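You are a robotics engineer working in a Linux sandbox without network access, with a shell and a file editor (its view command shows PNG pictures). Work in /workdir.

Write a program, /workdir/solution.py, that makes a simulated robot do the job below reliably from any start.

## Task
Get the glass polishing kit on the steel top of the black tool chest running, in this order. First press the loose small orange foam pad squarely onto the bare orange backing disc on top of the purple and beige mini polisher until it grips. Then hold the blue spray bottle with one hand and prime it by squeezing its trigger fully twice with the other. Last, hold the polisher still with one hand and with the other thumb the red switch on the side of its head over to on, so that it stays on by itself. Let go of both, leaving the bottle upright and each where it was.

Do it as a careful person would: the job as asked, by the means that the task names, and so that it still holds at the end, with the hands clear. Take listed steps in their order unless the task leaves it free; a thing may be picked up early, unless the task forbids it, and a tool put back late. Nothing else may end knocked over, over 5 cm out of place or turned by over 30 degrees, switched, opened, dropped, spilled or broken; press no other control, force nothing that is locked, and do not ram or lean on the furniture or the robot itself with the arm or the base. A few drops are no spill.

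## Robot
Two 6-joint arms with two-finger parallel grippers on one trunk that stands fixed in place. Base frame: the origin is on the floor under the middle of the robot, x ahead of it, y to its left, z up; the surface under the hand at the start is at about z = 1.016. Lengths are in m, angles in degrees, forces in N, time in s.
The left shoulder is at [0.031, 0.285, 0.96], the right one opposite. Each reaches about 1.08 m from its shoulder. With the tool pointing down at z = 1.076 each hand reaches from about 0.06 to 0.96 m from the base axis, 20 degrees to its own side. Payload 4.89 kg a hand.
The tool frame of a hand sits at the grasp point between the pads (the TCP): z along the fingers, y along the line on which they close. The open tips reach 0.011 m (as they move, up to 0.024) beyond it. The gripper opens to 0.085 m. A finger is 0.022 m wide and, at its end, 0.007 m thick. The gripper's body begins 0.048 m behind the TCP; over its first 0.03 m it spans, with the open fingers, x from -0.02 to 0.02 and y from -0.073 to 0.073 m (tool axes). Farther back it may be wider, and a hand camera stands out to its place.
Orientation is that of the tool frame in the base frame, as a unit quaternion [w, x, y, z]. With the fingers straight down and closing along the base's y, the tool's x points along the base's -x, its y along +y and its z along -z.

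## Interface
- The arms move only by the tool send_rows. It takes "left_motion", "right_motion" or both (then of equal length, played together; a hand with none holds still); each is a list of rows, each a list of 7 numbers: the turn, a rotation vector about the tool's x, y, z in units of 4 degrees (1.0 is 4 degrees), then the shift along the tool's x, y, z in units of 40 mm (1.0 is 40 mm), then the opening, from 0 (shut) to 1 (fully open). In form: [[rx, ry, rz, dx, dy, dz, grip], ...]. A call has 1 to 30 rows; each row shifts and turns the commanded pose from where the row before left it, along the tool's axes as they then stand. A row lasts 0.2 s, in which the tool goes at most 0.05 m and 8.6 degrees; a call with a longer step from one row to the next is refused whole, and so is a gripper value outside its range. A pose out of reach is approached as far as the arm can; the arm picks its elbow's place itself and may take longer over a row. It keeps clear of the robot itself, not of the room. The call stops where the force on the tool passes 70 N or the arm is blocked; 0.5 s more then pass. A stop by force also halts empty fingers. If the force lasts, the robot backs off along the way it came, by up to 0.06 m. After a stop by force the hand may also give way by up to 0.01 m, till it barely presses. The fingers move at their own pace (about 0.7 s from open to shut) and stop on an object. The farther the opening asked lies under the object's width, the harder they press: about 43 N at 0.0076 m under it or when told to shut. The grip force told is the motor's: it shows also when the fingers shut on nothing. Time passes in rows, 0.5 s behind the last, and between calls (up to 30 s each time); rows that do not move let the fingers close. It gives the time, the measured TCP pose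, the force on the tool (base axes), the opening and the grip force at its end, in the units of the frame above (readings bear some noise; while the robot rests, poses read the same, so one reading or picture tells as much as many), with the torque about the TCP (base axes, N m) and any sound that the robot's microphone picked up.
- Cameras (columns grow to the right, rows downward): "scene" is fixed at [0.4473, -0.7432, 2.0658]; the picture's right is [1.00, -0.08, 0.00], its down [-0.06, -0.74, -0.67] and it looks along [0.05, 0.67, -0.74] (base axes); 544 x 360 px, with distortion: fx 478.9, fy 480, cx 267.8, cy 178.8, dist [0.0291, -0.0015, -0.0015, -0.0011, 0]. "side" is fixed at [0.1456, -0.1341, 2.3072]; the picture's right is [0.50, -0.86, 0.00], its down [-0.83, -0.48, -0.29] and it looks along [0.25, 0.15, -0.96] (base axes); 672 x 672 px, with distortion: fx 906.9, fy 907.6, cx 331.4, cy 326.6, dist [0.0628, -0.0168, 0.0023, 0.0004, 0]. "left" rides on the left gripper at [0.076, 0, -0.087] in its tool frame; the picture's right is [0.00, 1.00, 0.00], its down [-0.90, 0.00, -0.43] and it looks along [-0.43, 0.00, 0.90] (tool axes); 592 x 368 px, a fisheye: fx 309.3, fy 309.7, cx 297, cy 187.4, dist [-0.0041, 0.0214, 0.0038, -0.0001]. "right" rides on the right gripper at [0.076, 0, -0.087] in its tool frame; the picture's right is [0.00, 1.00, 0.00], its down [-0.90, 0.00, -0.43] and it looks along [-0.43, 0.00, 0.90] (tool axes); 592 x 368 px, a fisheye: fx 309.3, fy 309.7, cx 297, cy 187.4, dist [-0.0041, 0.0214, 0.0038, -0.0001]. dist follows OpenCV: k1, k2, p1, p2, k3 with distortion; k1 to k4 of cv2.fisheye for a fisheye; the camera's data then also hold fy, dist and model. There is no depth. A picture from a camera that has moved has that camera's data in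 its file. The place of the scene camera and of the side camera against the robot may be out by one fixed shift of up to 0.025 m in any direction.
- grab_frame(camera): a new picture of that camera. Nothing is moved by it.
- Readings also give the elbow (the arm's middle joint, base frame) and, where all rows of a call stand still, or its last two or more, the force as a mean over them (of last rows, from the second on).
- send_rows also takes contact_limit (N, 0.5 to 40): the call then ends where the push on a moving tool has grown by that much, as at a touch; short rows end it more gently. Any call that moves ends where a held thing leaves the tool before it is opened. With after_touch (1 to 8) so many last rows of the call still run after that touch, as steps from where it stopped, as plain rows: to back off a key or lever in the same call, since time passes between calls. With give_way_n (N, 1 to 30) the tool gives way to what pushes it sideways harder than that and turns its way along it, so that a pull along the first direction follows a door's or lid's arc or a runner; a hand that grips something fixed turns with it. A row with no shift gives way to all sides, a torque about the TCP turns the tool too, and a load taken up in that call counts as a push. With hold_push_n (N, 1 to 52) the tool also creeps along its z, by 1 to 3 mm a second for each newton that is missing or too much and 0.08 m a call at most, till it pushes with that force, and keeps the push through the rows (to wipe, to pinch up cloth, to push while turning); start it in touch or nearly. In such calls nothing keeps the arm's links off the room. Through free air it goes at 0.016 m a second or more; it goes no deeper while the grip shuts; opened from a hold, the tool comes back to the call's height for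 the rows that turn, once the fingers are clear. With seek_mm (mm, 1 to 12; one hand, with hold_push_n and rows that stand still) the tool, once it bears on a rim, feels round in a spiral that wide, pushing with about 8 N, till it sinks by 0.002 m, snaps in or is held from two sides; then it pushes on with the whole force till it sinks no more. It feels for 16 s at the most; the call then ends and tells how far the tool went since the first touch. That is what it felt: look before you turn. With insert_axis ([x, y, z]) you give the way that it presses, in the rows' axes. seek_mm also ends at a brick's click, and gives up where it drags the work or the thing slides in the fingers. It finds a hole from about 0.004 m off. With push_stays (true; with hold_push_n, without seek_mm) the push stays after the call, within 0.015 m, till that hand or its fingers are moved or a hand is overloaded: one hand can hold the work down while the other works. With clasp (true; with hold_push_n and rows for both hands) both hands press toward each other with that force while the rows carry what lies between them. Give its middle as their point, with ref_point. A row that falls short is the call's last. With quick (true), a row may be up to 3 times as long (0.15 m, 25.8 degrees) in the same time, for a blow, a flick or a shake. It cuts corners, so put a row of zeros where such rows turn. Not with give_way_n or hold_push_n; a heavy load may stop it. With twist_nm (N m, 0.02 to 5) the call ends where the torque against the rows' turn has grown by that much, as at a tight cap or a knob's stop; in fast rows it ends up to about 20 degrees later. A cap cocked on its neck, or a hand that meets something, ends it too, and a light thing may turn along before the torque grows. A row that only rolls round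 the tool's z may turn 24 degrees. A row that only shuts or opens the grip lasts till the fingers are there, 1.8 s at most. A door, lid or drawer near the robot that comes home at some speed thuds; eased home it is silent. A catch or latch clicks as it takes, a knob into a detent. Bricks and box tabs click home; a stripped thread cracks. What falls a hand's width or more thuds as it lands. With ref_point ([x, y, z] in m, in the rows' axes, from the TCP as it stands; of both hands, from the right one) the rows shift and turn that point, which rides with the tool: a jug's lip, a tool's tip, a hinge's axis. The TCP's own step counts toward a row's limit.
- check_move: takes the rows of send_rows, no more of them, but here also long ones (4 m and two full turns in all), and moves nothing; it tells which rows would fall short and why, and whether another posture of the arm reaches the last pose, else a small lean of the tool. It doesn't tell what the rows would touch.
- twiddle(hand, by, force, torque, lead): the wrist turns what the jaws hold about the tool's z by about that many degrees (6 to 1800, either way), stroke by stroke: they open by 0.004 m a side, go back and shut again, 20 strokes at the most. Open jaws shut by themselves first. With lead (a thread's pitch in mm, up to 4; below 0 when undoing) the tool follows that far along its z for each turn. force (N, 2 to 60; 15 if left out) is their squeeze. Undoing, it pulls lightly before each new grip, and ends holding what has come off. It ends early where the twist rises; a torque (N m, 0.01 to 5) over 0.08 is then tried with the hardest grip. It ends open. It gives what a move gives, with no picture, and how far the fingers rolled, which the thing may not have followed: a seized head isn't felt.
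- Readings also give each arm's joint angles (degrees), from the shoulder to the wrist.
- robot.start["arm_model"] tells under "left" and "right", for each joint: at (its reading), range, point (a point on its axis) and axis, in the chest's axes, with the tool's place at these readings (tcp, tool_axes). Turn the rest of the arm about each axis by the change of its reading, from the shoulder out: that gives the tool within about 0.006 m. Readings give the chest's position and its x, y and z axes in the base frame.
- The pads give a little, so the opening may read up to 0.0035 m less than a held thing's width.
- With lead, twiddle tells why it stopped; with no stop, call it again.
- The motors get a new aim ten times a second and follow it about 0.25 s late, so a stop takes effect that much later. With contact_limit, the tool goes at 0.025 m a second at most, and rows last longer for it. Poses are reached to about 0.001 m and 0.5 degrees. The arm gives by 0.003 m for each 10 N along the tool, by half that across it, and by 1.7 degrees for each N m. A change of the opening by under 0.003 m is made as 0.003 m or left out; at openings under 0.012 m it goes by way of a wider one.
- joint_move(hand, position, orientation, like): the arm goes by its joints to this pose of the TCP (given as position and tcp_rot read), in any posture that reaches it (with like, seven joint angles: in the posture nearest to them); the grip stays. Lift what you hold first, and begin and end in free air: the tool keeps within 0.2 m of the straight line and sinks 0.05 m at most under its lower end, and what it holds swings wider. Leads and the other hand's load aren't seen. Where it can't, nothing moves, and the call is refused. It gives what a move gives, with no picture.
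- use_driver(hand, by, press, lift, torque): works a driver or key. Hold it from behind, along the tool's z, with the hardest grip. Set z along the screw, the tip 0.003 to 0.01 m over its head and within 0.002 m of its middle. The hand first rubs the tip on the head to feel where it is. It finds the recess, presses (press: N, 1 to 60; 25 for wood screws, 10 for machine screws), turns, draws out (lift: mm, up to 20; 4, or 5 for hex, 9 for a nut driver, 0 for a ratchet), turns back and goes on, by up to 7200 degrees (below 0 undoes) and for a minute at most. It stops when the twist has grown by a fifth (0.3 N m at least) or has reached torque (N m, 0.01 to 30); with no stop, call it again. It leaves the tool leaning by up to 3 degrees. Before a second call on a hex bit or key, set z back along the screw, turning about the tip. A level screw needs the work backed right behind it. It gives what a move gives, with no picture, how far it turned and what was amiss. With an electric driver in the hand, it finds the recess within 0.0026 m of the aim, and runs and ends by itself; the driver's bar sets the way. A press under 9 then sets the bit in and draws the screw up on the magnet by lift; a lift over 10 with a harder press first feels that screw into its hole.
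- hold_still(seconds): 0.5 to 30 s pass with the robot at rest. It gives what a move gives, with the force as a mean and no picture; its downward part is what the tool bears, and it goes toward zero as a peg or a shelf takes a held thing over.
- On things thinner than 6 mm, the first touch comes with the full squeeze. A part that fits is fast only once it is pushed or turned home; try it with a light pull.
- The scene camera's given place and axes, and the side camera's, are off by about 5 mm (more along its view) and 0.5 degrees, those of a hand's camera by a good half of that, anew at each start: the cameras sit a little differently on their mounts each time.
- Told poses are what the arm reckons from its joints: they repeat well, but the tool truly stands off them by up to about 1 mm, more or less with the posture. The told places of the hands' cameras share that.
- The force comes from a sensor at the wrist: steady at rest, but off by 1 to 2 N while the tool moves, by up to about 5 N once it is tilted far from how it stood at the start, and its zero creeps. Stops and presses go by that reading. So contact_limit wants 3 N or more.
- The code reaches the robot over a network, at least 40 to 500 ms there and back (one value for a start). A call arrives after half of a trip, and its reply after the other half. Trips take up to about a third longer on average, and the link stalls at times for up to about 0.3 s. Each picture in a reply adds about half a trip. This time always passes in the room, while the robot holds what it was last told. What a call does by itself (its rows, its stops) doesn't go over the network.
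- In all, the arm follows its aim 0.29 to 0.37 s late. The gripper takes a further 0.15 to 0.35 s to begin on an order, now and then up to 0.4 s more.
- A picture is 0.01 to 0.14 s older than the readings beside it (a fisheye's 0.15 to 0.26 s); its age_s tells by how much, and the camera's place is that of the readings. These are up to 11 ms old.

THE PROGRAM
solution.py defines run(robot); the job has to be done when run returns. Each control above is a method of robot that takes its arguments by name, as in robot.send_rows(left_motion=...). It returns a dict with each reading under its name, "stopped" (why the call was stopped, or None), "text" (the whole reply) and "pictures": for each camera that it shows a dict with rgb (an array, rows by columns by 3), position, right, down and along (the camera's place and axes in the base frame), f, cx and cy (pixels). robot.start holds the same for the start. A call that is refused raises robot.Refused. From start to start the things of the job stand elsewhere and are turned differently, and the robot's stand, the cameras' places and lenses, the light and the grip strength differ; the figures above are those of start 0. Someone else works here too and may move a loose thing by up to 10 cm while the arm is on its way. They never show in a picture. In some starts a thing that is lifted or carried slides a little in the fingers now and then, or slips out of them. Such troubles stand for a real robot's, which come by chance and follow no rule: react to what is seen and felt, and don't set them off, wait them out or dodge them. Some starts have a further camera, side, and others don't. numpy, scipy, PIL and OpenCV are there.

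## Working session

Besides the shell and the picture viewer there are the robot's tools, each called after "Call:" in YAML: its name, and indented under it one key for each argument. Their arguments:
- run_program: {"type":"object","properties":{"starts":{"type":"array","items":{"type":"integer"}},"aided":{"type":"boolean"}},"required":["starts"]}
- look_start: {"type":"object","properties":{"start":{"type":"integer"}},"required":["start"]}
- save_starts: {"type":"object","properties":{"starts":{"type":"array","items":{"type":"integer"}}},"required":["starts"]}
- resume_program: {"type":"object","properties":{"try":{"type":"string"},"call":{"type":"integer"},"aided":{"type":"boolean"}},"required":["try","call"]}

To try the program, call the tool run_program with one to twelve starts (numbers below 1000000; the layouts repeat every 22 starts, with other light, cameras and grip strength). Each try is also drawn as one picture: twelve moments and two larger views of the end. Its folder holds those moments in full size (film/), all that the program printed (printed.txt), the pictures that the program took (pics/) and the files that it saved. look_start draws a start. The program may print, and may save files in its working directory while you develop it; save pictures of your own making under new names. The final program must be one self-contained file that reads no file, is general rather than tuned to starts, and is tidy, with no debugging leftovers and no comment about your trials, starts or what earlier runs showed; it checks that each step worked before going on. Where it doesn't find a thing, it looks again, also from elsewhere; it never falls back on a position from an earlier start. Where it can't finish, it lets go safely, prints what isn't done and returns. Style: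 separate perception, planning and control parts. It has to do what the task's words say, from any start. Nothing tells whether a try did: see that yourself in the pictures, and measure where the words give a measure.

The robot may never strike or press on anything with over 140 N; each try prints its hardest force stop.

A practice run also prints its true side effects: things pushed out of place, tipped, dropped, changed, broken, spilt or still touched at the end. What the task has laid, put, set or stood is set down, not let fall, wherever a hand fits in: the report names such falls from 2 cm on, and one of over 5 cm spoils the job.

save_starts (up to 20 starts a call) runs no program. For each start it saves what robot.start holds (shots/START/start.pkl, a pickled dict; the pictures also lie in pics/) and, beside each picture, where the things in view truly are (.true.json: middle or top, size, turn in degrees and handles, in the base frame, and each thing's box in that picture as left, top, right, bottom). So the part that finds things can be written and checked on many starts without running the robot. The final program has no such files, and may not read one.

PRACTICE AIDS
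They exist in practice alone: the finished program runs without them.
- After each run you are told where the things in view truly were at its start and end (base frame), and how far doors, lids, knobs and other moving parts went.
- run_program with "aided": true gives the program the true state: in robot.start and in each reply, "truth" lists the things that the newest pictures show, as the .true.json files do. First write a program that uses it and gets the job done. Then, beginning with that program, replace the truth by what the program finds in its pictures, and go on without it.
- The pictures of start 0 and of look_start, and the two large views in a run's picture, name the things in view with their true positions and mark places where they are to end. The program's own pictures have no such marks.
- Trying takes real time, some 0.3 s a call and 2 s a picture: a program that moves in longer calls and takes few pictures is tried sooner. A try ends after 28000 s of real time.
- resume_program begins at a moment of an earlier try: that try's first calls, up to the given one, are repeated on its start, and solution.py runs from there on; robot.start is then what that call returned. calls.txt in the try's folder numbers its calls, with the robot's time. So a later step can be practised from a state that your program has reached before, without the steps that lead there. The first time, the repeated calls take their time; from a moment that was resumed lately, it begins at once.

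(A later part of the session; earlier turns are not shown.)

```bash
cd /workdir && ls && wc -l main.py && sed -n 1,420p main.py
```

```text
build.sh
camlib.py
colstat.py
data.py
dev_suffix.py
exp_head.py
exp_last_aided.py
kin.py
main.py
main_v1.py
main_v2.py
main_v3.py
mont.py
pics
plan_all.sh
runs
sheet.py
shots
solution.py
start0
summ.py
t_all.py
t_body.py
t_body2.py
t_body3.py
t_bot.py
t_dims.py
t_fit.py
t_fixed.py
t_fore.py
t_held.py
t_hold.py
t_pad.py
t_padbias.py
t_plan.py
t_spot.py
tools_list.py
v
1324 main.py
"""Fit the pad to the mini polisher, prime the spray bottle and switch the polisher on.

Lengths are in metres, angles in degrees, forces in newtons. A thing's place is
[x, y, z, heading] of its foot in the base frame.
"""
import heapq
import itertools
import re
from collections import namedtuple

import cv2
import numpy as np
from scipy.ndimage import map_coordinates, maximum_filter
from scipy.spatial.transform import Rotation


class Unfinished(Exception):
    """The job can't be carried on."""


class Slipped(Exception):
    """The pad has left the fingers."""


# ----------------------------------------------------------------------------------------------
# Geometry
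# ----------------------------------------------------------------------------------------------

TOP = 1.016
UP = np.array([0.0, 0.0, 1.0])
OPEN = 0.085
SIDES = ("left", "right")

Pose = namedtuple("Pose", "position axes")


def other(side):
    return SIDES[1 - SIDES.index(side)]


def unit(vectors):
    return vectors / (np.linalg.norm(vectors, axis=-1, keepdims=True) + 1e-12)


def wrapped(angle):
    return (angle + 180.0) % 360.0 - 180.0


def apart(first, second):
    """The horizontal distance between two points or places."""
    return float(np.hypot(first[0] - second[0], first[1] - second[1]))


def level(heading):
    """The horizontal unit vector with this heading."""
    return np.array([np.cos(np.radians(heading)), np.sin(np.radians(heading)), 0.0])


def turn(axis, angle):
    return cv2.Rodrigues(np.radians(angle) * np.asarray(axis, float))[0]


def turn_between(first, second):
    """The rotation vector, in radians and the first axes, that leads to the second axes."""
    return Rotation.from_matrix(first.T @ second).as_rotvec()


def pointing(heading, dip):
    """Tool axes with the fingers along a heading, dipped below level, and the camera beneath."""
    return turn(UP, heading) @ turn([0, 1, 0], 90.0 + dip)


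def heading_of(axes):
    return float(np.degrees(np.arctan2(-axes[0, 1], axes[1, 1])))


def moved(pose, shift):
    return Pose(pose.position + shift, pose.axes)


def backed(pose, distance):
    return moved(pose, -distance * pose.axes[:, 2])


def between(start, end, step, angle):
    """Evenly spaced poses on the straight way from start (left out) to end."""
    shift, rotation = end.position - start.position, turn_between(start.axes, end.axes)
    count = int(max(np.linalg.norm(shift) / step, np.degrees(np.linalg.norm(rotation)) / angle)) + 1
    return [Pose(start.position + shift * share, start.axes @ cv2.Rodrigues(rotation * share)[0])
            for share in np.arange(1, count + 1) / count]


def put(place, points):
    """Points given in a thing's own axes, in the base frame."""
    return np.asarray(points, float) @ turn(UP, place[3]).T + place[:3]


def rings(profile, count=48):
    """Points on level circles about the z axis, given as (radius, height)."""
    return np.array([radius * level(angle) + height * UP for radius, height in profile
                     for angle in np.arange(count) * 360.0 / count])


def oval(length, width, centre):
    """Points on a level ellipse with these half axes."""
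    return rings([(1.0, 0.0)]) * (length, width, 0.0) + centre


def barrel(radius, start, end, height):
    """Points on the two ends of a cylinder that lies along x."""
    return rings([(radius, start), (radius, end)], 24)[:, [2, 0, 1]] + height * UP


def lattice(xs, ys, zs):
    return np.array(list(itertools.product(xs, ys, zs)), float)


# ----------------------------------------------------------------------------------------------
# The things, each in its own axes
# ----------------------------------------------------------------------------------------------

# Ranges of hue, saturation and brightness, the mix of red, green and blue that shows the edges,
# and the colour that it turns into where it is overexposed.
Colour = namedtuple("Colour", "hue saturation brightness mix glare", defaults=(None, None))
ORANGE = Colour((12, 46), (0.42, 1.0), (0.20, 2.0), (1, 0, -1))
RED = Colour((340, 10), (0.40, 1.0), (0.18, 2.0), (1, -1, 0))
PURPLE = Colour((280, 338), (0.14, 0.6), (0.12, 2.0), (0.6, -1, 0.4))
BEIGE = Colour((28, 80), (0.06, 0.34), (0.30, 2.0))
BLUE = Colour((188, 226), (0.26, 0.8), (0.22, 2.0), (-1, 0, 1),
              Colour((172, 198), (0.10, 0.8), (0.93, 2.0)))
NAVY = Colour((212, 245), (0.42, 1.0), (0.12, 2.0), (-0.5, -0.5, 1))
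BLACK = Colour((0, 359.99), (0.0, 0.3), (0.0, 0.6))

# A convex part of one colour; `ends(x, y, z)` tells where on its outline the colour ends.
Part = namedtuple("Part", "colour points ends", defaults=(lambda x, y, z: z > 0,))
# A box with its upright edges rounded by `radius`, which adds to its half sizes.
Solid = namedtuple("Solid", "centre half radius")
# `inside` shows `colour` and `outside` doesn't, with x toward the camera; `marks` tell the heading.
Thing = namedtuple("Thing", "name colour inside outside marks parts solids")

PAD_HEIGHT = 0.023
DISC_HEIGHT = 0.099
HANDLE = (0.084, 0.0, 0.030)
SWITCH_ON = (-0.009, 0.045, 0.031)
LAMP = (-0.029, 0.038, 0.031)
BOTTLE_WAIST = (0.0, 0.0, 0.090)
TRIGGER = (0.047, 0.0, 0.165)

DISC_PART = Part(ORANGE, rings([(0.0357, 0.096), (0.0357, 0.091)]), lambda x, y, z: z > 0.0955)
STACK_PART = Part(ORANGE, rings([(0.0391, 0.118), (0.0357, 0.091)]), lambda x, y, z: z > 0.117)
GRIP_PART = Part(PURPLE, barrel(0.0305, 0.040, 0.098, 0.030), lambda x, y, z: abs(x - 0.068) < 0.018)
SWITCH_PART = Part(RED, np.vstack([lattice((-0.0126,), (0.0398, 0.0452), (0.0232, 0.0378)),
                                   lattice((0.0126,), (0.0398, 0.0416), (0.0232, 0.0378))]))

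# x runs from the disc toward the battery, y toward the side with the switch.
POLISHER = Thing(
    "polisher", ORANGE, rings([(0.0, 0.098), (0.014, 0.098), (0.027, 0.098)], 8),
    rings([(0.058, 0.098)], 16),
    [(PURPLE, lattice((0.06, 0.075, 0.09), (-0.015, 0.0, 0.015), (0.04,))),
     (BEIGE, lattice((0.155, 0.19, 0.225), (-0.022, 0.0, 0.022), (0.095,)))],
    [DISC_PART, GRIP_PART, SWITCH_PART],
    [Solid((0.0, 0.0, 0.0495), (0.0, 0.0, 0.0495), 0.037),
     Solid((0.0, 0.0, 0.032), (0.035, 0.028, 0.032), 0.010),
     Solid((0.090, 0.0, 0.031), (0.050, 0.030, 0.031), 0.0),
     Solid((0.191, 0.0, 0.050), (0.052, 0.037, 0.050), 0.0),
     Solid((0.221, 0.012, 0.054), (0.0, 0.0, 0.054), 0.007),
     Solid((0.255, 0.0, 0.022), (0.012, 0.012, 0.012), 0.0)])
POLISHER_WITH_PAD = POLISHER._replace(
    inside=POLISHER.inside + 0.012 * UP, outside=rings([(0.062, 0.110)], 16),
    parts=[STACK_PART, GRIP_PART, SWITCH_PART],
    solids=POLISHER.solids + [Solid((0.0, 0.0, 0.110), (0.0, 0.0, 0.011), 0.039)])
POLISHER_SIDE = POLISHER_WITH_PAD._replace(parts=[SWITCH_PART])

PAD = Thing(
    "pad", ORANGE, rings([(0.0, 0.02), (0.014, 0.02), (0.028, 0.02)], 8),
    rings([(0.060, 0.014)], 16), [],
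    [Part(ORANGE, rings([(0.0393, 0.022), (0.036, 0.002)]), lambda x, y, z: z > 0.021)],
    [Solid((0.0, 0.0, 0.0115), (0.0, 0.0, 0.0115), 0.038)])
# Squashed between fingers that close along y.
HELD_PAD = PAD._replace(parts=[Part(ORANGE, np.vstack([
    oval(0.0400, 0.0298, (-0.0015, 0.0, 0.0205)), oval(0.0349, 0.0284, (-0.0015, 0.0, 0.0015))]))])

# x runs along the nozzle.
BOTTLE = Thing(
    "bottle", BLUE,
    np.array([(0.75 * radius, side * radius, height) for side in (-0.6, 0.0, 0.6)
              for radius, height in ((0.033, 0.122), (0.029, 0.136), (0.023, 0.150))]),
    np.vstack([lattice((0.0,), (-0.053, 0.053), (0.10, 0.12, 0.14)),
               lattice((0.0,), (-0.038, 0.038), (0.165,)),
               lattice((0.0,), (-0.008, 0.008), (0.195, 0.215))]),
    [(NAVY, lattice((0.055, 0.060), (-0.003, 0.003), (0.214,))),
     (BLACK, lattice((0.025, 0.035, 0.045), (-0.003, 0.003), (0.212,)))],
    [Part(BLUE, rings([(0.0353, 0.112), (0.0307, 0.130), (0.024, 0.145), (0.0173, 0.160),
                       (0.0134, 0.171)]),
          lambda x, y, z: (z < 0.160) & ((z > 0.113) | (abs(x) > 0.025))),
     Part(NAVY, barrel(0.0076, 0.053, 0.0622, 0.214))],
    [Solid((0.0, 0.0, 0.066), (0.0, 0.0, 0.066), 0.035),
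     Solid((0.0, 0.0, 0.160), (0.0, 0.0, 0.030), 0.024),
     Solid((0.0165, 0.0, 0.211), (0.050, 0.011, 0.013), 0.0)])


# ----------------------------------------------------------------------------------------------
# Perception
# ----------------------------------------------------------------------------------------------

WORK_AREA = ((0.30, -0.55), (1.05, 0.65))
CLEAR_FIT = 0.75

Sighting = namedtuple("Sighting", "place spread shown")


class View:
    """One picture, white-balanced, with its camera model."""

    def __init__(self, camera, picture):
        self.camera = camera
        self.position = np.array(picture["position"], float)
        self.axes = np.array([picture["right"], picture["down"], picture["along"]], float).T
        self.focal = np.array([picture["f"], picture.get("fy", picture["f"])], float)
        self.centre = np.array([picture["cx"], picture["cy"]], float)
        self.dist = np.r_[np.array(picture.get("dist", []), float), np.zeros(5)]
        self.fisheye = picture.get("model") == "fisheye"
        rgb = cv2.GaussianBlur(np.asarray(picture["rgb"], np.float32) / 255, (0, 0), 0.9)
        bright = rgb.max(axis=2)
        grey = rgb[(bright - rgb.min(axis=2) < 0.25 * bright) & (bright > 0.15) & (bright < 0.92)]
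        if len(grey) > 500:
            rgb *= np.median(grey.mean(axis=1, keepdims=True) / grey, axis=0)
        self.rgb = rgb
        self.hsv = cv2.cvtColor(rgb, cv2.COLOR_RGB2HSV)
        self.masks = {}

    def project(self, points):
        x, y, z = np.moveaxis((points - self.position) @ self.axes, -1, 0)
        k = self.dist
        if self.fisheye:
            radius = np.hypot(x, y) + 1e-12
            angle = np.minimum(np.arctan2(radius, z), 1.5)
            s = angle ** 2
            scale = angle * (1 + s * (k[0] + s * (k[1] + s * (k[2] + s * k[3])))) / radius
            u, v = x * scale, y * scale
        else:
            x, y = (np.clip(c / np.maximum(z, 1e-6), -1.2, 1.2) for c in (x, y))
            s = x * x + y * y
            scale = 1 + s * (k[0] + s * (k[1] + s * k[4]))
            u = x * scale + 2 * k[2] * x * y + k[3] * (s + 2 * x * x)
            v = y * scale + 2 * k[3] * x * y + k[2] * (s + 2 * y * y)
        return np.stack([u, v], axis=-1) * self.focal + self.centre

    def holds(self, pixels):
        return np.all((pixels > 2) & (pixels < np.array(self.rgb.shape[1::-1]) - 3), axis=-1)

    def mask(self, colour):
        if colour not in self.masks:
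            hue, saturation, brightness = np.moveaxis(self.hsv, -1, 0)
            mask = (hue - colour.hue[0]) % 360 <= (colour.hue[1] - colour.hue[0]) % 360
            mask &= (saturation >= colour.saturation[0]) & (saturation <= colour.saturation[1])
            mask &= (brightness >= colour.brightness[0]) & (brightness <= colour.brightness[1])
            mask = mask.astype(np.float32)
            if colour.glare:
                mask = np.maximum(mask, self.mask(colour.glare))
                highlights = cv2.morphologyEx(mask, cv2.MORPH_CLOSE, np.ones((15, 15)))
                mask = np.maximum(mask, highlights * (brightness > colour.glare.brightness[0]))
            self.masks[colour] = mask
        return self.masks[colour]

    def share(self, colour, points):
        """For each set of points, the share of them that show the colour."""
        return sample(self.mask(colour), self.project(points)).mean(axis=-1)

    def screened(self, point, balls):
        """Whether one of the balls (x, y, z, radius) stands between the camera and the point."""
        sight, offsets = unit(point - self.position), balls[:, :3] - self.position
        depth = offsets @ sight
        aside = np.linalg.norm(offsets - depth[:, None] * sight, axis=1)
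        return bool(np.any((aside < balls[:, 3]) & (depth > 0)
                           & (depth < np.linalg.norm(point - self.position))))

    def pixels_per_metre(self, point):
        return self.focal[0] / np.linalg.norm(point - self.position)


def sample(image, pixels):
    return map_coordinates(image, [pixels[..., 1], pixels[..., 0]], order=1)


def spot(view, thing, area, height, screens):
    """Where in the area the thing's colours fit the picture best: (score, place)."""
    x, y = np.meshgrid(*(np.arange(low, high, 0.006) for low, high in zip(*area)))
    feet = np.stack([x, y, np.full_like(x, height)], axis=-1)
    ahead = unit((view.position - feet) * (1, 1, 0))[..., None, :]

    def share(points):
        return view.share(thing.colour, feet[..., None, :] + points[:, :1] * ahead
                          + points[:, 1:2] * np.cross(UP, ahead) + points[:, 2:] * UP)

    fit = share(thing.inside) * (1 - share(thing.outside)) ** 3
    smooth = cv2.GaussianBlur(fit, (0, 0), 1.0)
    peaks = [tuple(peak) for peak in np.argwhere((smooth == maximum_filter(smooth, 7)) & (fit > 0.3))]
    best = (0.0, None)
    for peak in sorted(peaks, key=lambda peak: -smooth[peak])[:12]:
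        if view.screened(feet[peak] + thing.inside[:, 2].mean() * UP, screens):
            continue
        places = [np.r_[feet[peak], heading] for heading in np.arange(0.0, 360.0, 4.0)]
        marked = np.ones(len(places))
        for colour, points in thing.marks:
            marked *= 0.1 + 0.9 * view.share(colour, np.array([put(p, points) for p in places]))
        score = fit[peak] * (0.3 + 0.7 * np.sqrt(marked.max()))
        if score > best[0]:
            best = (score, places[np.argmax(np.roll(marked, 1) + marked + np.roll(marked, -1))])
    return best


def locate(views, thing, screens):
    """The thing's rough place on the top that most pictures agree on, or None."""
    votes = []
    for view in views:
        score, place = spot(view, thing, WORK_AREA, TOP, screens)
        if score > 0.5:
            votes.append((score * (1.5 if view.camera in SIDES else 1.0), place))
    if not votes:
        return None
    groups = [[vote for vote in votes if apart(vote[1], place) < 0.05] for _, place in votes]
    weights, places = map(np.array, zip(*max(groups, key=lambda g: sum(w for w, _ in g))))
    return np.r_[np.average(places[:, :3], axis=0, weights=weights), places[weights.argmax(), 3]]


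def outline(view, part, place):
    """Points on the part's outline, in the thing's axes, and their outward normals in pixels."""
    rays = put(place, part.points) - view.position
    sight = unit(rays.mean(axis=0))
    across = unit(np.cross(sight, view.axes[:, 1]))
    flat = rays @ np.c_[across, np.cross(sight, across)] / np.maximum(rays @ sight, 1e-3)[:, None]
    corners = part.points[cv2.convexHull(flat.astype(np.float32), returnPoints=False)[:, 0]]
    points, tangents = [], []
    for start, end in zip(corners, np.roll(corners, -1, axis=0)):
        count = int(np.linalg.norm(end - start) / 0.003) + 1
        points += [start + (end - start) * (k + 0.5) / count for k in range(count)]
        tangents += [unit(end - start)] * count
    points, tangents = np.array(points), np.array(tangents)
    pixels = view.project(put(place, points))
    along = view.project(put(place, points + 0.001 * tangents)) - pixels
    normals = unit(along[:, ::-1] * (1, -1))
    normals *= np.sign(np.sum(normals * (pixels - pixels.mean(axis=0)), axis=1))[:, None]
    keep = part.ends(*points.T) & view.holds(pixels)
    return points[keep], normals[keep]


def edges(view, colour, pixels, normals, reach):
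    """How far out along each normal the colour ends, in pixels; NaN where it doesn't."""
    steps = np.arange(-reach - 3.0, reach + 3.01, 0.5)
    line = pixels[:, None] + steps[:, None] * normals[:, None]
    tone = sample(view.rgb @ np.float32(colour.mix), line)
    mask = sample(view.mask(colour), line)
    fall = tone[:, 4:-8] - tone[:, 8:-4]
    ends = (mask[:, :-12] > 0.5) & (mask[:, 12:] < 0.5) & view.holds(line[:, 12:])
    rows = np.arange(len(pixels))
    peak = np.clip(np.argmax(fall * ends, axis=1), 1, fall.shape[1] - 2)
    before, top, after = (fall[rows, peak + k] for k in (-1, 0, 1))
    fine = np.clip(0.5 * (after - before) / np.maximum(2 * top - before - after, 1e-6), -1, 1)
    sharp = ends[rows, peak] & (top > 0.2 * tone[rows, peak]) & (top > 0.012)
    return np.where(sharp, steps[peak + 6] + 0.5 * fine, np.nan)


def refine(view, thing, guess):
    """Fits the outlines of the thing's parts to the picture.

    Gives the place as this camera sees it, its covariance, and for each part the share of its
    outline that lies on an edge.
    """
    place = guess.copy()
    prior = np.diag(1 / np.array([0.03, 0.03, 0.008, 30.0]) ** 2)
    nudges = np.diag([1e-4, 1e-4, 1e-4, 0.1])
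    for reach in (0.012, 0.008, 0.004, 0.003, 0.002):
        slopes, gaps, shown = [], [], []
        for part in thing.parts:
            points, normals = outline(view, part, place)
            pixels = view.project(put(place, points))
            scale = view.pixels_per_metre(put(place, part.points.mean(axis=0)))
            gap = edges(view, part.colour, pixels, normals, max(3, round(reach * scale)))
            slope = np.stack([np.sum((view.project(put(place + nudge, points)) - pixels) * normals,
                                     axis=1) / nudge.sum() for nudge in nudges], axis=1)
            share = np.sum(np.abs(gap) < 1.0 + 0.001 * scale) / max(len(gap), 20)
            used = np.isfinite(gap) & (share > 0.4 or reach > 0.0035)
            slopes.append(slope[used])
            gaps.append(gap[used])
            shown.append(share * (share > 0.4))
        slope, gap, step = np.vstack(slopes), np.concatenate(gaps), np.zeros(4)
        for tolerance in np.geomspace(400 * reach + 1, 1.0, 6):
            weight = 0.5 / (1 + ((gap - slope @ step) / tolerance) ** 2)
            certainty = slope.T @ (slope * weight[:, None]) + prior
            step = np.linalg.solve(certainty, slope.T @ (weight * gap) + prior @ (guess - place))
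        place = place + step
    ray = put(place, thing.parts[0].points.mean(axis=0)) - view.position
    spread = np.linalg.inv(certainty) + np.diag([0.0007, 0.0007, 0.0007, 0.7]) ** 2
    spread[:3, :3] += np.outer(0.012 * ray, 0.012 * ray)
    spread += np.diag([0.03, 0.03, 0.03, 30.0]) ** 2 * max(0.0, CLEAR_FIT - shown[0]) ** 2
    return Sighting(place, spread, shown)


def recognise(view, thing, expected, screens):
    """The thing's fit at its expected place or a clear one around it, whichever is best, or None."""
    guesses = [expected]
    _, found = spot(view, thing, (expected[:2] - 0.14, expected[:2] + 0.14), expected[2], screens)
    if found is not None:
        guesses += [found, np.r_[found[:3], expected[3]]]
    sightings = [s for s in (refine(view, thing, guess) for guess in guesses)
                 if s.shown[0] > (0.0 if apart(s.place, expected) < 0.025 else CLEAR_FIT)
                 and abs(s.place[2] - expected[2]) < 0.016]
    if not sightings:
        return None
    best = max(sum(s.shown) for s in sightings)
    return next(s for s in sightings if sum(s.shown) > best - 0.15)


def held_pad_shift(view, expected):
    """How far, level, the pad in the fingers is from its expected place; zero if that is unclear.

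    Across the closing line the picture is vaguer than the grasp, so there only a slide counts.
    """
    sighting = refine(view, HELD_PAD, expected)
```

```bash
cd /workdir && sed -n 420,860p main.py
```

```text
    sighting = refine(view, HELD_PAD, expected)
    if sighting.shown[0] < CLEAR_FIT:
        return np.zeros(3)
    across, closing = level(expected[3]), level(expected[3] + 90)
    shift = (sighting.place - expected)[:3]
    slide = shift @ across if abs(shift @ across) > 0.002 else 0.0
    return slide * across + (shift @ closing) * closing


def lamp_lit(view, place):
    """Whether the lamp on the polisher's head shines; unlit, it is a dark spot on the housing."""
    patch = rings([(radius, 0.0) for radius in np.arange(0.0005, 0.007, 0.001)], 16)[:, [0, 2, 1]]
    green = sample(view.rgb[..., 1], view.project(put(place, patch + LAMP)))
    return bool(green.min() > 0.6 * np.median(green) and green.max() > 0.7)


class Tracker:
    """A Kalman filter over the things' places and the mounting errors of the hand cameras."""

    SLOTS = {"left": slice(0, 3), "right": slice(3, 6), "polisher": slice(6, 10),
             "bottle": slice(10, 14), "pad": slice(14, 18)}

    def __init__(self):
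        self.state = np.zeros(18)
        self.spread = np.diag(np.r_[[0.003, 0.003, 0.005] * 2, np.ones(12)] ** 2)
        self.standing = {}

    def place(self, thing):
        return self.state[self.SLOTS[thing.name]].copy()

    def doubt(self, thing):
        """Standard deviations of the thing's place."""
        return np.sqrt(np.diag(self.spread)[self.SLOTS[thing.name]])

    def reset(self, thing, place, doubt, heading_doubt=30.0):
        slot = self.SLOTS[thing.name]
        self.state[slot] = place
        self.spread[slot, :] = self.spread[:, slot] = 0.0
        self.spread[slot, slot] = np.diag([doubt, doubt, 0.0007, heading_doubt]) ** 2
        self.standing[thing.name] = thing

    def take_away(self, thing):
        self.standing.pop(thing.name, None)

    def centre_in(self, thing, grasp, point):
        """The closing fingers have brought this point of the thing midway between them."""
        place, closing = self.place(thing), unit(grasp.axes[:, 1] * (1, 1, 0))
        place[:3] += closing * (closing @ (grasp.position - put(place, point)))
        self.reset(thing, place, 0.002, max(2.0, self.doubt(thing)[3]))

    def apparent(self, view, place):
        """A place as it should appear to a hand camera."""
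        return place - np.r_[view.axes @ self.state[self.SLOTS[view.camera]], 0.0]

    def expected(self, view, thing):
        return self.apparent(view, self.place(thing))

    def update(self, view, thing, sighting):
        """Takes in a sighting; one that is far from what was expected starts the thing afresh."""
        link = np.zeros((4, len(self.state)))
        link[:, self.SLOTS[thing.name]] = np.eye(4)
        link[:3, self.SLOTS[view.camera]] = -view.axes

        def compare():
            surprise = sighting.place - link @ self.state
            surprise[3] = wrapped(surprise[3])
            return surprise, np.linalg.inv(link @ self.spread @ link.T + sighting.spread)

        surprise, certainty = compare()
        if surprise @ certainty @ surprise > 25.0:
            self.reset(thing, self.place(thing) + surprise * (1, 1, 0, 1), 0.03)
            surprise, certainty = compare()
        gain = self.spread @ link.T @ certainty
        self.state = self.state + gain @ surprise
        self.spread = self.spread - gain @ link @ self.spread


# ----------------------------------------------------------------------------------------------
# Planning
# ----------------------------------------------------------------------------------------------

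HOME = {"left": Pose(np.array([0.36, 0.33, TOP + 0.31]), pointing(0, 90)),
        "right": Pose(np.array([0.36, -0.28, TOP + 0.29]), pointing(0, 90))}
LOOKOUTS = [
    HOME,
    {"left": Pose(np.array([0.42, 0.46, TOP + 0.31]), pointing(-30, 70)),
     "right": Pose(np.array([0.48, -0.36, TOP + 0.22]), pointing(20, 75))},
    {"left": Pose(np.array([0.42, 0.18, TOP + 0.31]), pointing(15, 75)),
     "right": Pose(np.array([0.48, -0.16, TOP + 0.24]), pointing(-15, 75))}]

# Balls (x, y, z, radius) in tool axes: the gripper's body with its camera, and a pad in its grip.
HAND_BALLS = np.array([
    (0.0, 0.0, -0.072, 0.024), (0.0, 0.0, -0.100, 0.034), (0.0, 0.0, -0.130, 0.042),
    (-0.038, 0.0, -0.100, 0.020), (0.058, 0.0, -0.122, 0.022),
    (0.087, -0.008, -0.102, 0.023), (0.087, 0.008, -0.102, 0.023)])
PAD_BALLS = np.c_[rings([(0.026, 0.012)], 8), np.full(8, 0.012)]
FINGER_BALLS = 8
MARGIN = 0.022
CARRY_HEIGHT = DISC_HEIGHT + 0.016
JOINT_MARGINS = (3, 3, 10, 3, 30, 3)
EASY_ELBOW = 36.0

MAST = Solid((-0.105, 0.0, 1.0), (0.015, 0.0, 1.0), 0.045)

Stance = namedtuple("Stance", "joints opening")
Choice = namedtuple("Choice", "pose cost")


class Arm:
    """Kinematics and bulk of one arm."""

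    def __init__(self, model, reading):
        chest, axes = np.array(reading["chest position"]), np.array(reading["chest axes"]).T
        self.used = [k for k, axis in enumerate(model["axis"]) if np.any(axis)]
        self.rest, self.limits = (np.array(model[key], float)[self.used] for key in ("at", "range"))
        self.points = np.array(model["point"])[self.used] @ axes.T + chest
        self.directions = unit(np.array(model["axis"])[self.used] @ axes.T)
        self.tool = Pose(axes @ model["tcp"] + chest,
                         Rotation.from_matrix(axes @ np.array(model["tool_axes"]).T).as_matrix())

    def forward(self, joints):
        """The tool's pose, and a point and the direction of each joint's axis."""
        rotation, shift, points, directions = np.eye(3), np.zeros(3), [], []
        for point, direction, angle in zip(self.points, self.directions, joints - self.rest):
            points.append(rotation @ point + shift)
            directions.append(rotation @ direction)
            step = turn(directions[-1], angle)
            rotation, shift = step @ rotation, step @ (shift - points[-1]) + points[-1]
        tool = Pose(rotation @ self.tool.position + shift, rotation @ self.tool.axes)
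        return tool, np.array(points), np.array(directions)

    def solve(self, joints, goal):
        """Joint angles near the given ones that reach the goal with ease, or None."""
        for _ in range(12):
            tool, points, directions = self.forward(joints)
            error = np.r_[goal.position - tool.position,
                          0.3 * cv2.Rodrigues(goal.axes @ tool.axes.T)[0][:, 0]]
            if np.linalg.norm(error) < 0.001:
                spare = np.minimum(joints - self.limits[:, 0], self.limits[:, 1] - joints)
                inside = np.all(spare > JOINT_MARGINS)
                bent = np.linalg.norm(np.cross(directions[3], directions[5])) > 0.25
                return joints if inside and bent else None
            slope = np.r_[np.cross(directions, tool.position - points).T, 0.3 * directions.T]
            step = slope.T @ np.linalg.solve(slope @ slope.T + 1e-5 * np.eye(6), error)
            joints = joints + np.degrees(step * min(1.0, 0.3 / np.abs(step).max()))
        return None

    def follow(self, joints, goal, step=0.03, angle=8.0):
        """Joint angles along the straight way to the goal, or None."""
        track = []
        for pose in between(self.forward(joints)[0], goal, step, angle):
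            joints = self.solve(joints, pose)
            if joints is None:
                return None
            track.append(joints)
        return track

    def links(self, joints):
        """Balls that fill the arm up to its flange."""
        tool, (_, shoulder, elbow, forearm, wrist, flange), _ = self.forward(joints)
        aside, along = unit(wrist - forearm), tool.axes[:, 2]
        links = [(shoulder, elbow + 0.131 * aside, 0.060, 7),
                 (elbow + 0.09 * aside, elbow, 0.060, 3),
                 (elbow, forearm, 0.063, 14),
                 (forearm, wrist, 0.046, 5),
                 (wrist, flange - 0.1 * along, 0.046, 4),
                 (flange - 0.118 * along, flange, 0.043, 5)]
        return np.vstack([np.linspace((*start, radius), (*end, radius), count)
                          for start, end, radius, count in links])

    def balls(self, stance, laden=False):
        """Balls that fill the arm and its hand; those of the fingers come first."""
        half, tip = stance.opening / 2, 0.024 - 0.013 * (stance.opening / OPEN) ** 2
        finger = np.array([(0.005, half + 0.003, tip - 0.006, 0.006),
                           (-0.005, half + 0.003, tip - 0.006, 0.006),
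                           (0.0, half + 0.007, tip - 0.032, 0.012),
                           (0.0, 0.032 + 0.5 * half, -0.060, 0.020)])
        hand = np.vstack([finger[:3], finger[:3] * (1, -1, 1, 1), finger[3], finger[3] * (1, -1, 1, 1),
                          HAND_BALLS] + [PAD_BALLS] * laden)
        tool = self.forward(stance.joints)[0]
        hand[:, :3] = hand[:, :3] @ tool.axes.T + tool.position
        return np.vstack([hand, self.links(stance.joints)])


class Planner:
    """Chooses poses and ways that keep an arm off the room, the things and the other arm."""

    def __init__(self, start, tracker):
        self.arms = {side: Arm(start["arm_model"][side], start) for side in SIDES}
        self.tracker = tracker
        self.cabinet = np.array([0.60, 0.0, TOP, 0.0])
        self.barred = {side: [] for side in SIDES}

    def note_cabinet(self):
        """A wall cabinet overhangs the top from just behind where the polisher first stands."""
        self.cabinet[:2] = self.tracker.place(POLISHER)[:2]

    def bar(self, side, pose):
        """The hand didn't get to this pose, so it is not to be turned this way again."""
        self.barred[side].append(pose.axes)

    def obstacles(self):
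        """(name, place, solid, allowance) of all that stands still."""
        found = [("top", np.array([0.85, 0.0, TOP, 0.0]), Solid((0, 0, -0.5), (0.5, 0.9, 0.5), 0), 0),
                 ("cabinet", self.cabinet, Solid((0.36, -0.45, 0.974), (0.3, 0.5, 0.5), 0), 0),
                 ("mast", np.zeros(4), MAST, 0)]
        for thing in self.tracker.standing.values():
            allowance = max(0.0, self.tracker.doubt(thing)[:2].max() - 0.003)
            found += [(thing.name, self.tracker.place(thing), s, allowance) for s in thing.solids]
        return found

    def gaps(self, side, stances, tracks, laden=False, touching=None):
        """For each of the arm's joint settings, its distance from each obstacle."""
        balls = np.array([self.arms[side].balls(Stance(joints, stances[side].opening), laden)
                          for joints in tracks])
        columns = []
        for name, place, solid, allowance in self.obstacles():
            near = balls[:, 6:] if name == touching else balls
            over = np.abs((near[..., :3] - put(place, solid.centre)) @ turn(UP, place[3])) - solid.half
            flat = outside_by(over[..., 0], over[..., 1]) - solid.radius - allowance
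            columns.append((outside_by(flat, over[..., 2]) - near[..., 3]).min(axis=1))
        if other(side) in stances:
            theirs = self.arms[other(side)].balls(stances[other(side)])
            spans = np.linalg.norm(balls[:, :, None, :3] - theirs[:, :3], axis=-1)
            columns.append((spans - balls[:, :, None, 3] - theirs[:, 3]).min(axis=(1, 2)))
        return np.array(columns).T

    def posture(self, side, pose):
        """The joint angles with which the arm takes the pose when it comes from home, or None."""
        joints = self.arms[side].rest
        for goal in (HOME[side], pose):
            track = self.arms[side].follow(joints, goal, 0.15, 25.0)
            if track is None:
                return None
            joints = track[-1]
        return joints

    def choose(self, side, options, opening, thing, run_up, stances=None, sequel=None):
        """Of (pose, drawback) options for work on a thing, the one with the most room.

        `sequel(joints)` is the cost of what the other arm has to do meanwhile.
        """
        best = Choice(None, np.inf)
        stances = {**(stances or {}), side: Stance(None, opening)}
        for pose, drawback in sorted(options, key=lambda option: option[1]):
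            if drawback >= best.cost:
                break
            if any(np.abs(pose.axes - axes).max() < 0.06 for axes in self.barred[side]):
                continue
            postures = [self.posture(side, pose), self.posture(side, backed(pose, run_up))]
            if any(joints is None for joints in postures):
                continue
            gaps = self.gaps(side, stances, postures, touching=thing.name).min(axis=0)
            crowding = np.sum((np.maximum(0.0, MARGIN - gaps) / 0.012) ** 3)
            stretch = max(0.0, EASY_ELBOW - min(joints[2] for joints in postures))
            cost = drawback + crowding + (stretch / 8) ** 2
            if sequel and cost < best.cost:
                cost += sequel(postures[0])
            if cost < best.cost:
                best = Choice(pose, cost)
        if best.pose is None:
            raise Unfinished(f"the {side} hand can't reach the {thing.name}")
        return best

    def route(self, side, stances, goal, laden=False):
        """Corners of a short and roomy way to the goal, found by A* search, or None."""
        arm, joints, arrival = self.arms[side], stances[side].joints, self.posture(side, goal)
        if arrival is None:
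            return None
        start = arm.forward(joints)[0]
        poses = [goal, HOME[side]] + waypoints(start, goal)
        first, last = self.gaps(side, stances, [joints, arrival], laden)

        def toll(track):
            """The cost of passing closer to things than the margin, or than the ends do."""
            tools = np.array([arm.forward(joints)[0].position for joints in track])
            out, back = (np.linalg.norm(tools - end.position, axis=1)[:, None] for end in (start, goal))
            wanted = np.minimum(MARGIN, np.minimum(first + 0.1 * out, last + 0.1 * back))
            gaps = self.gaps(side, stances, track, laden)
            if np.any(gaps < np.minimum(0.005, wanted - 0.005)):
                return np.inf
            return (max(0.0, np.max(wanted - gaps)) / 0.018) ** 2

        order, settled = itertools.count(), set()
        queue = [(0.0, next(order), 0.0, [], joints, True)]
        while queue:
            estimate, _, cost, way, joints, checked = heapq.heappop(queue)
            if way and way[-1] in settled:
                continue
            if not checked:
                track = arm.follow(joints, poses[way[-1]])
                extra = np.inf if track is None else toll(track)
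                if extra < np.inf:
                    heapq.heappush(queue, (estimate + extra, next(order), cost + extra, way,
                                           track[-1], True))
            elif way[-1:] == [0]:
                return [poses[k] for k in way]
            else:
                settled.update(way[-1:])
                here = poses[way[-1]] if way else start
                for k, pose in enumerate(poses):
                    spent = cost + stride(here, pose) + 0.04
                    heapq.heappush(queue, (spent + stride(pose, goal), next(order), spent, way + [k],
                                           joints, False))
        return None

    def over_disc(self, heading):
        """Looking down on the disc, the camera on the side away from the heading."""
        top, options = self.tracker.place(POLISHER)[:3] + DISC_HEIGHT * UP, []
        for lean in (0, 12, 24):
            axes = turn(level(110), -lean) @ pointing(heading, 90)
            options.append((backed(Pose(top, axes), 0.053), lean / 6))
        return self.choose("right", options, OPEN, POLISHER, 0.005).pose

    def pad_grasp(self):
        """Across the pad's rim; leaning where the arm can't reach straight down."""
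        foot, options = self.tracker.place(PAD)[:3], []
        for heading, lean in itertools.product((0, 30, -30, 60, -60, 90, -90, 120), (0, 12, 24)):
            pinch = foot + (0.0135 + 0.011 * np.sin(np.radians(lean))) * UP
            options.append((backed(Pose(pinch, pointing(heading, 90 - lean)), 0.008),
                            abs(heading) / 40 + lean / 12))
        run_up = 0.075 if foot[2] < TOP + 0.05 else 0.03
        return self.choose("right", options, OPEN, PAD, run_up).pose

    def lifted(self, grasp, rise):
        """Straight over the right hand's grasp, by this much or as far as the arm reaches."""
        poses = [moved(grasp, share * rise * UP) for share in (1.0, 0.75, 0.5, 0.25)]
        return next((pose for pose in poses if self.posture("right", pose) is not None), poses[-1])

    def pad_over_disc(self, axes, hang, aside):
        """The held pad just higher than the disc, and aside so that the camera sees past it."""
        foot = self.tracker.place(POLISHER)[:3] + CARRY_HEIGHT * UP
        return Pose(foot + aside * level(heading_of(axes) - 40) - hang, axes)

    def over_bottle(self):
        """Looking down on the bottle from higher than its head."""
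        top, options = self.tracker.place(BOTTLE)[:3] + 0.28 * UP, []
        for heading, dip in itertools.product((-25, 0, -50), (70, 60)):
            options.append((Pose(top - 0.06 * level(heading), pointing(heading, dip)),
                            abs(heading + 25) / 25 + (70 - dip) / 10))
        return self.choose("left", options, OPEN, BOTTLE, 0.005).pose

    def bottle_grasp(self):
        """From the side, the fingers closing about the way in which the trigger is pushed."""
        place, options = self.tracker.place(BOTTLE), []
        for across, skew, dip in itertools.product((90, -90), (0, -15, 15, -30, 30), (30, 40)):
            axes = pointing(place[3] + across + skew, dip)
            leftward = max(0.0, axes[:, 2] @ level(95))
            drawback = (skew / 20) ** 2 + (dip - 30) / 10 + 3 * leftward
            if axes[0, 2] > -0.3:
                options.append((backed(Pose(put(place, BOTTLE_WAIST), axes), 0.004), drawback))
        return self.choose("left", options, OPEN, BOTTLE, 0.08).pose

    def trigger_touch(self, stances):
        """The shut fingers' upper edge on the trigger."""
        place, options = self.tracker.place(BOTTLE), []
        for skew, dip in itertools.product((0, -10, 10, -20, 20, -30, 30), (30, 36, 42, 25)):
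            axes = pointing(place[3] + 180 + skew, dip)
            corner = np.clip(-0.0003 * skew, -0.006, 0.006)
            pose = Pose(put(place, TRIGGER) - axes @ (-0.011, corner, 0.024), axes)
            options.append((pose, abs(skew) / 8 + abs(dip - 30) / 12))
        return self.choose("right", options, 0.0, BOTTLE, 0.075, stances).pose

    def polisher_holder(self):
        """The hand to hold the polisher with, so that both arms have the most room."""
        return min(SIDES, key=lambda side: cost_of(self.polisher_grasp, side))

    def polisher_grasp(self, side):
        """From above, between pad and battery, leaning off the pad."""
        place, options = self.tracker.place(POLISHER), []
        for flip, lean, roll in itertools.product((0, 180), (10, 5), (0, 8, -8, 16, -16)):
            axes = (turn(level(place[3]), roll) @ turn(level(place[3] + 90), lean)
                    @ pointing(place[3] + flip, 90))
            options.append((backed(Pose(put(place, HANDLE), axes), 0.010), (roll / 14) ** 2))
        return self.choose(side, options, OPEN, POLISHER, 0.115, sequel=lambda joints: cost_of(
            self.switch_touch, other(side), {side: Stance(joints, 0.06)}))

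    def switch_touch(self, side, stances):
        """The leading corner of the shut fingers on the half of the rocker that switches on."""
        place, options = self.tracker.place(POLISHER), []
        skews = (15, 25, 8) if side == "right" else (-15, -25, -8, 0, 8)
        for skew, dip in itertools.product(skews, (55, 48)):
            axes = pointing(place[3] - 90 + skew, dip)
            corner = (-0.011, -0.007 if skew > 0 else 0.007, 0.024)
            options.append((Pose(put(place, SWITCH_ON) - axes @ corner, axes),
                            abs(skew - skews[0]) / 30 + (55 - dip) / 14))
        return self.choose(side, options, 0.0, POLISHER, 0.04, stances)


def cost_of(choose, *arguments):
    try:
        return choose(*arguments).cost
    except Unfinished:
        return np.inf


def waypoints(start, goal):
    """Poses behind and above the two ends of a way, and a spread of them around its middle."""
    poses = [moved(backed(end, back), rise * UP) for end in (start, goal) for back in (0.0, 0.08)
             for rise in (0.0, 0.04, 0.1, 0.17) if back or rise]
    middle = (start.position + goal.position) * (0.5, 0.5, 0.0)
    spread = lattice((-0.24, -0.12, 0.0), (-0.14, 0.0, 0.14), (TOP + 0.18, TOP + 0.30))
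    return poses + [Pose(middle + offset, end.axes) for offset in spread for end in (start, goal)]


def stride(first, second):
    """The length of the straight way between two poses, its turn included."""
    return float(np.linalg.norm(np.r_[second.position - first.position,
                                      0.1 * turn_between(first.axes, second.axes)]))


def outside_by(first, second):
    """Signed distance from a corner, given the signed distances from its two faces."""
    return (np.hypot(np.maximum(first, 0), np.maximum(second, 0))
            + np.minimum(np.maximum(first, second), 0))


# ----------------------------------------------------------------------------------------------
# Control
# ----------------------------------------------------------------------------------------------

class Link:
    """The robot with its latest readings and all that it has heard."""

    def __init__(self, robot):
        self.robot = robot
        self.reading = robot.start
        self.cameras = list(robot.start["pictures"])
        self.sounds = []

    def send(self, side, rows, **options):
        self.reading = self.robot.send_rows(**{f"{side}_motion": rows}, **options)
        self.listen(self.reading)
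        return not self.reading["stopped"]

    def view(self, camera):
        reply = self.robot.grab_frame(camera=camera)
        self.listen(reply)
        return View(camera, reply["pictures"][camera])

    def listen(self, reply):
```

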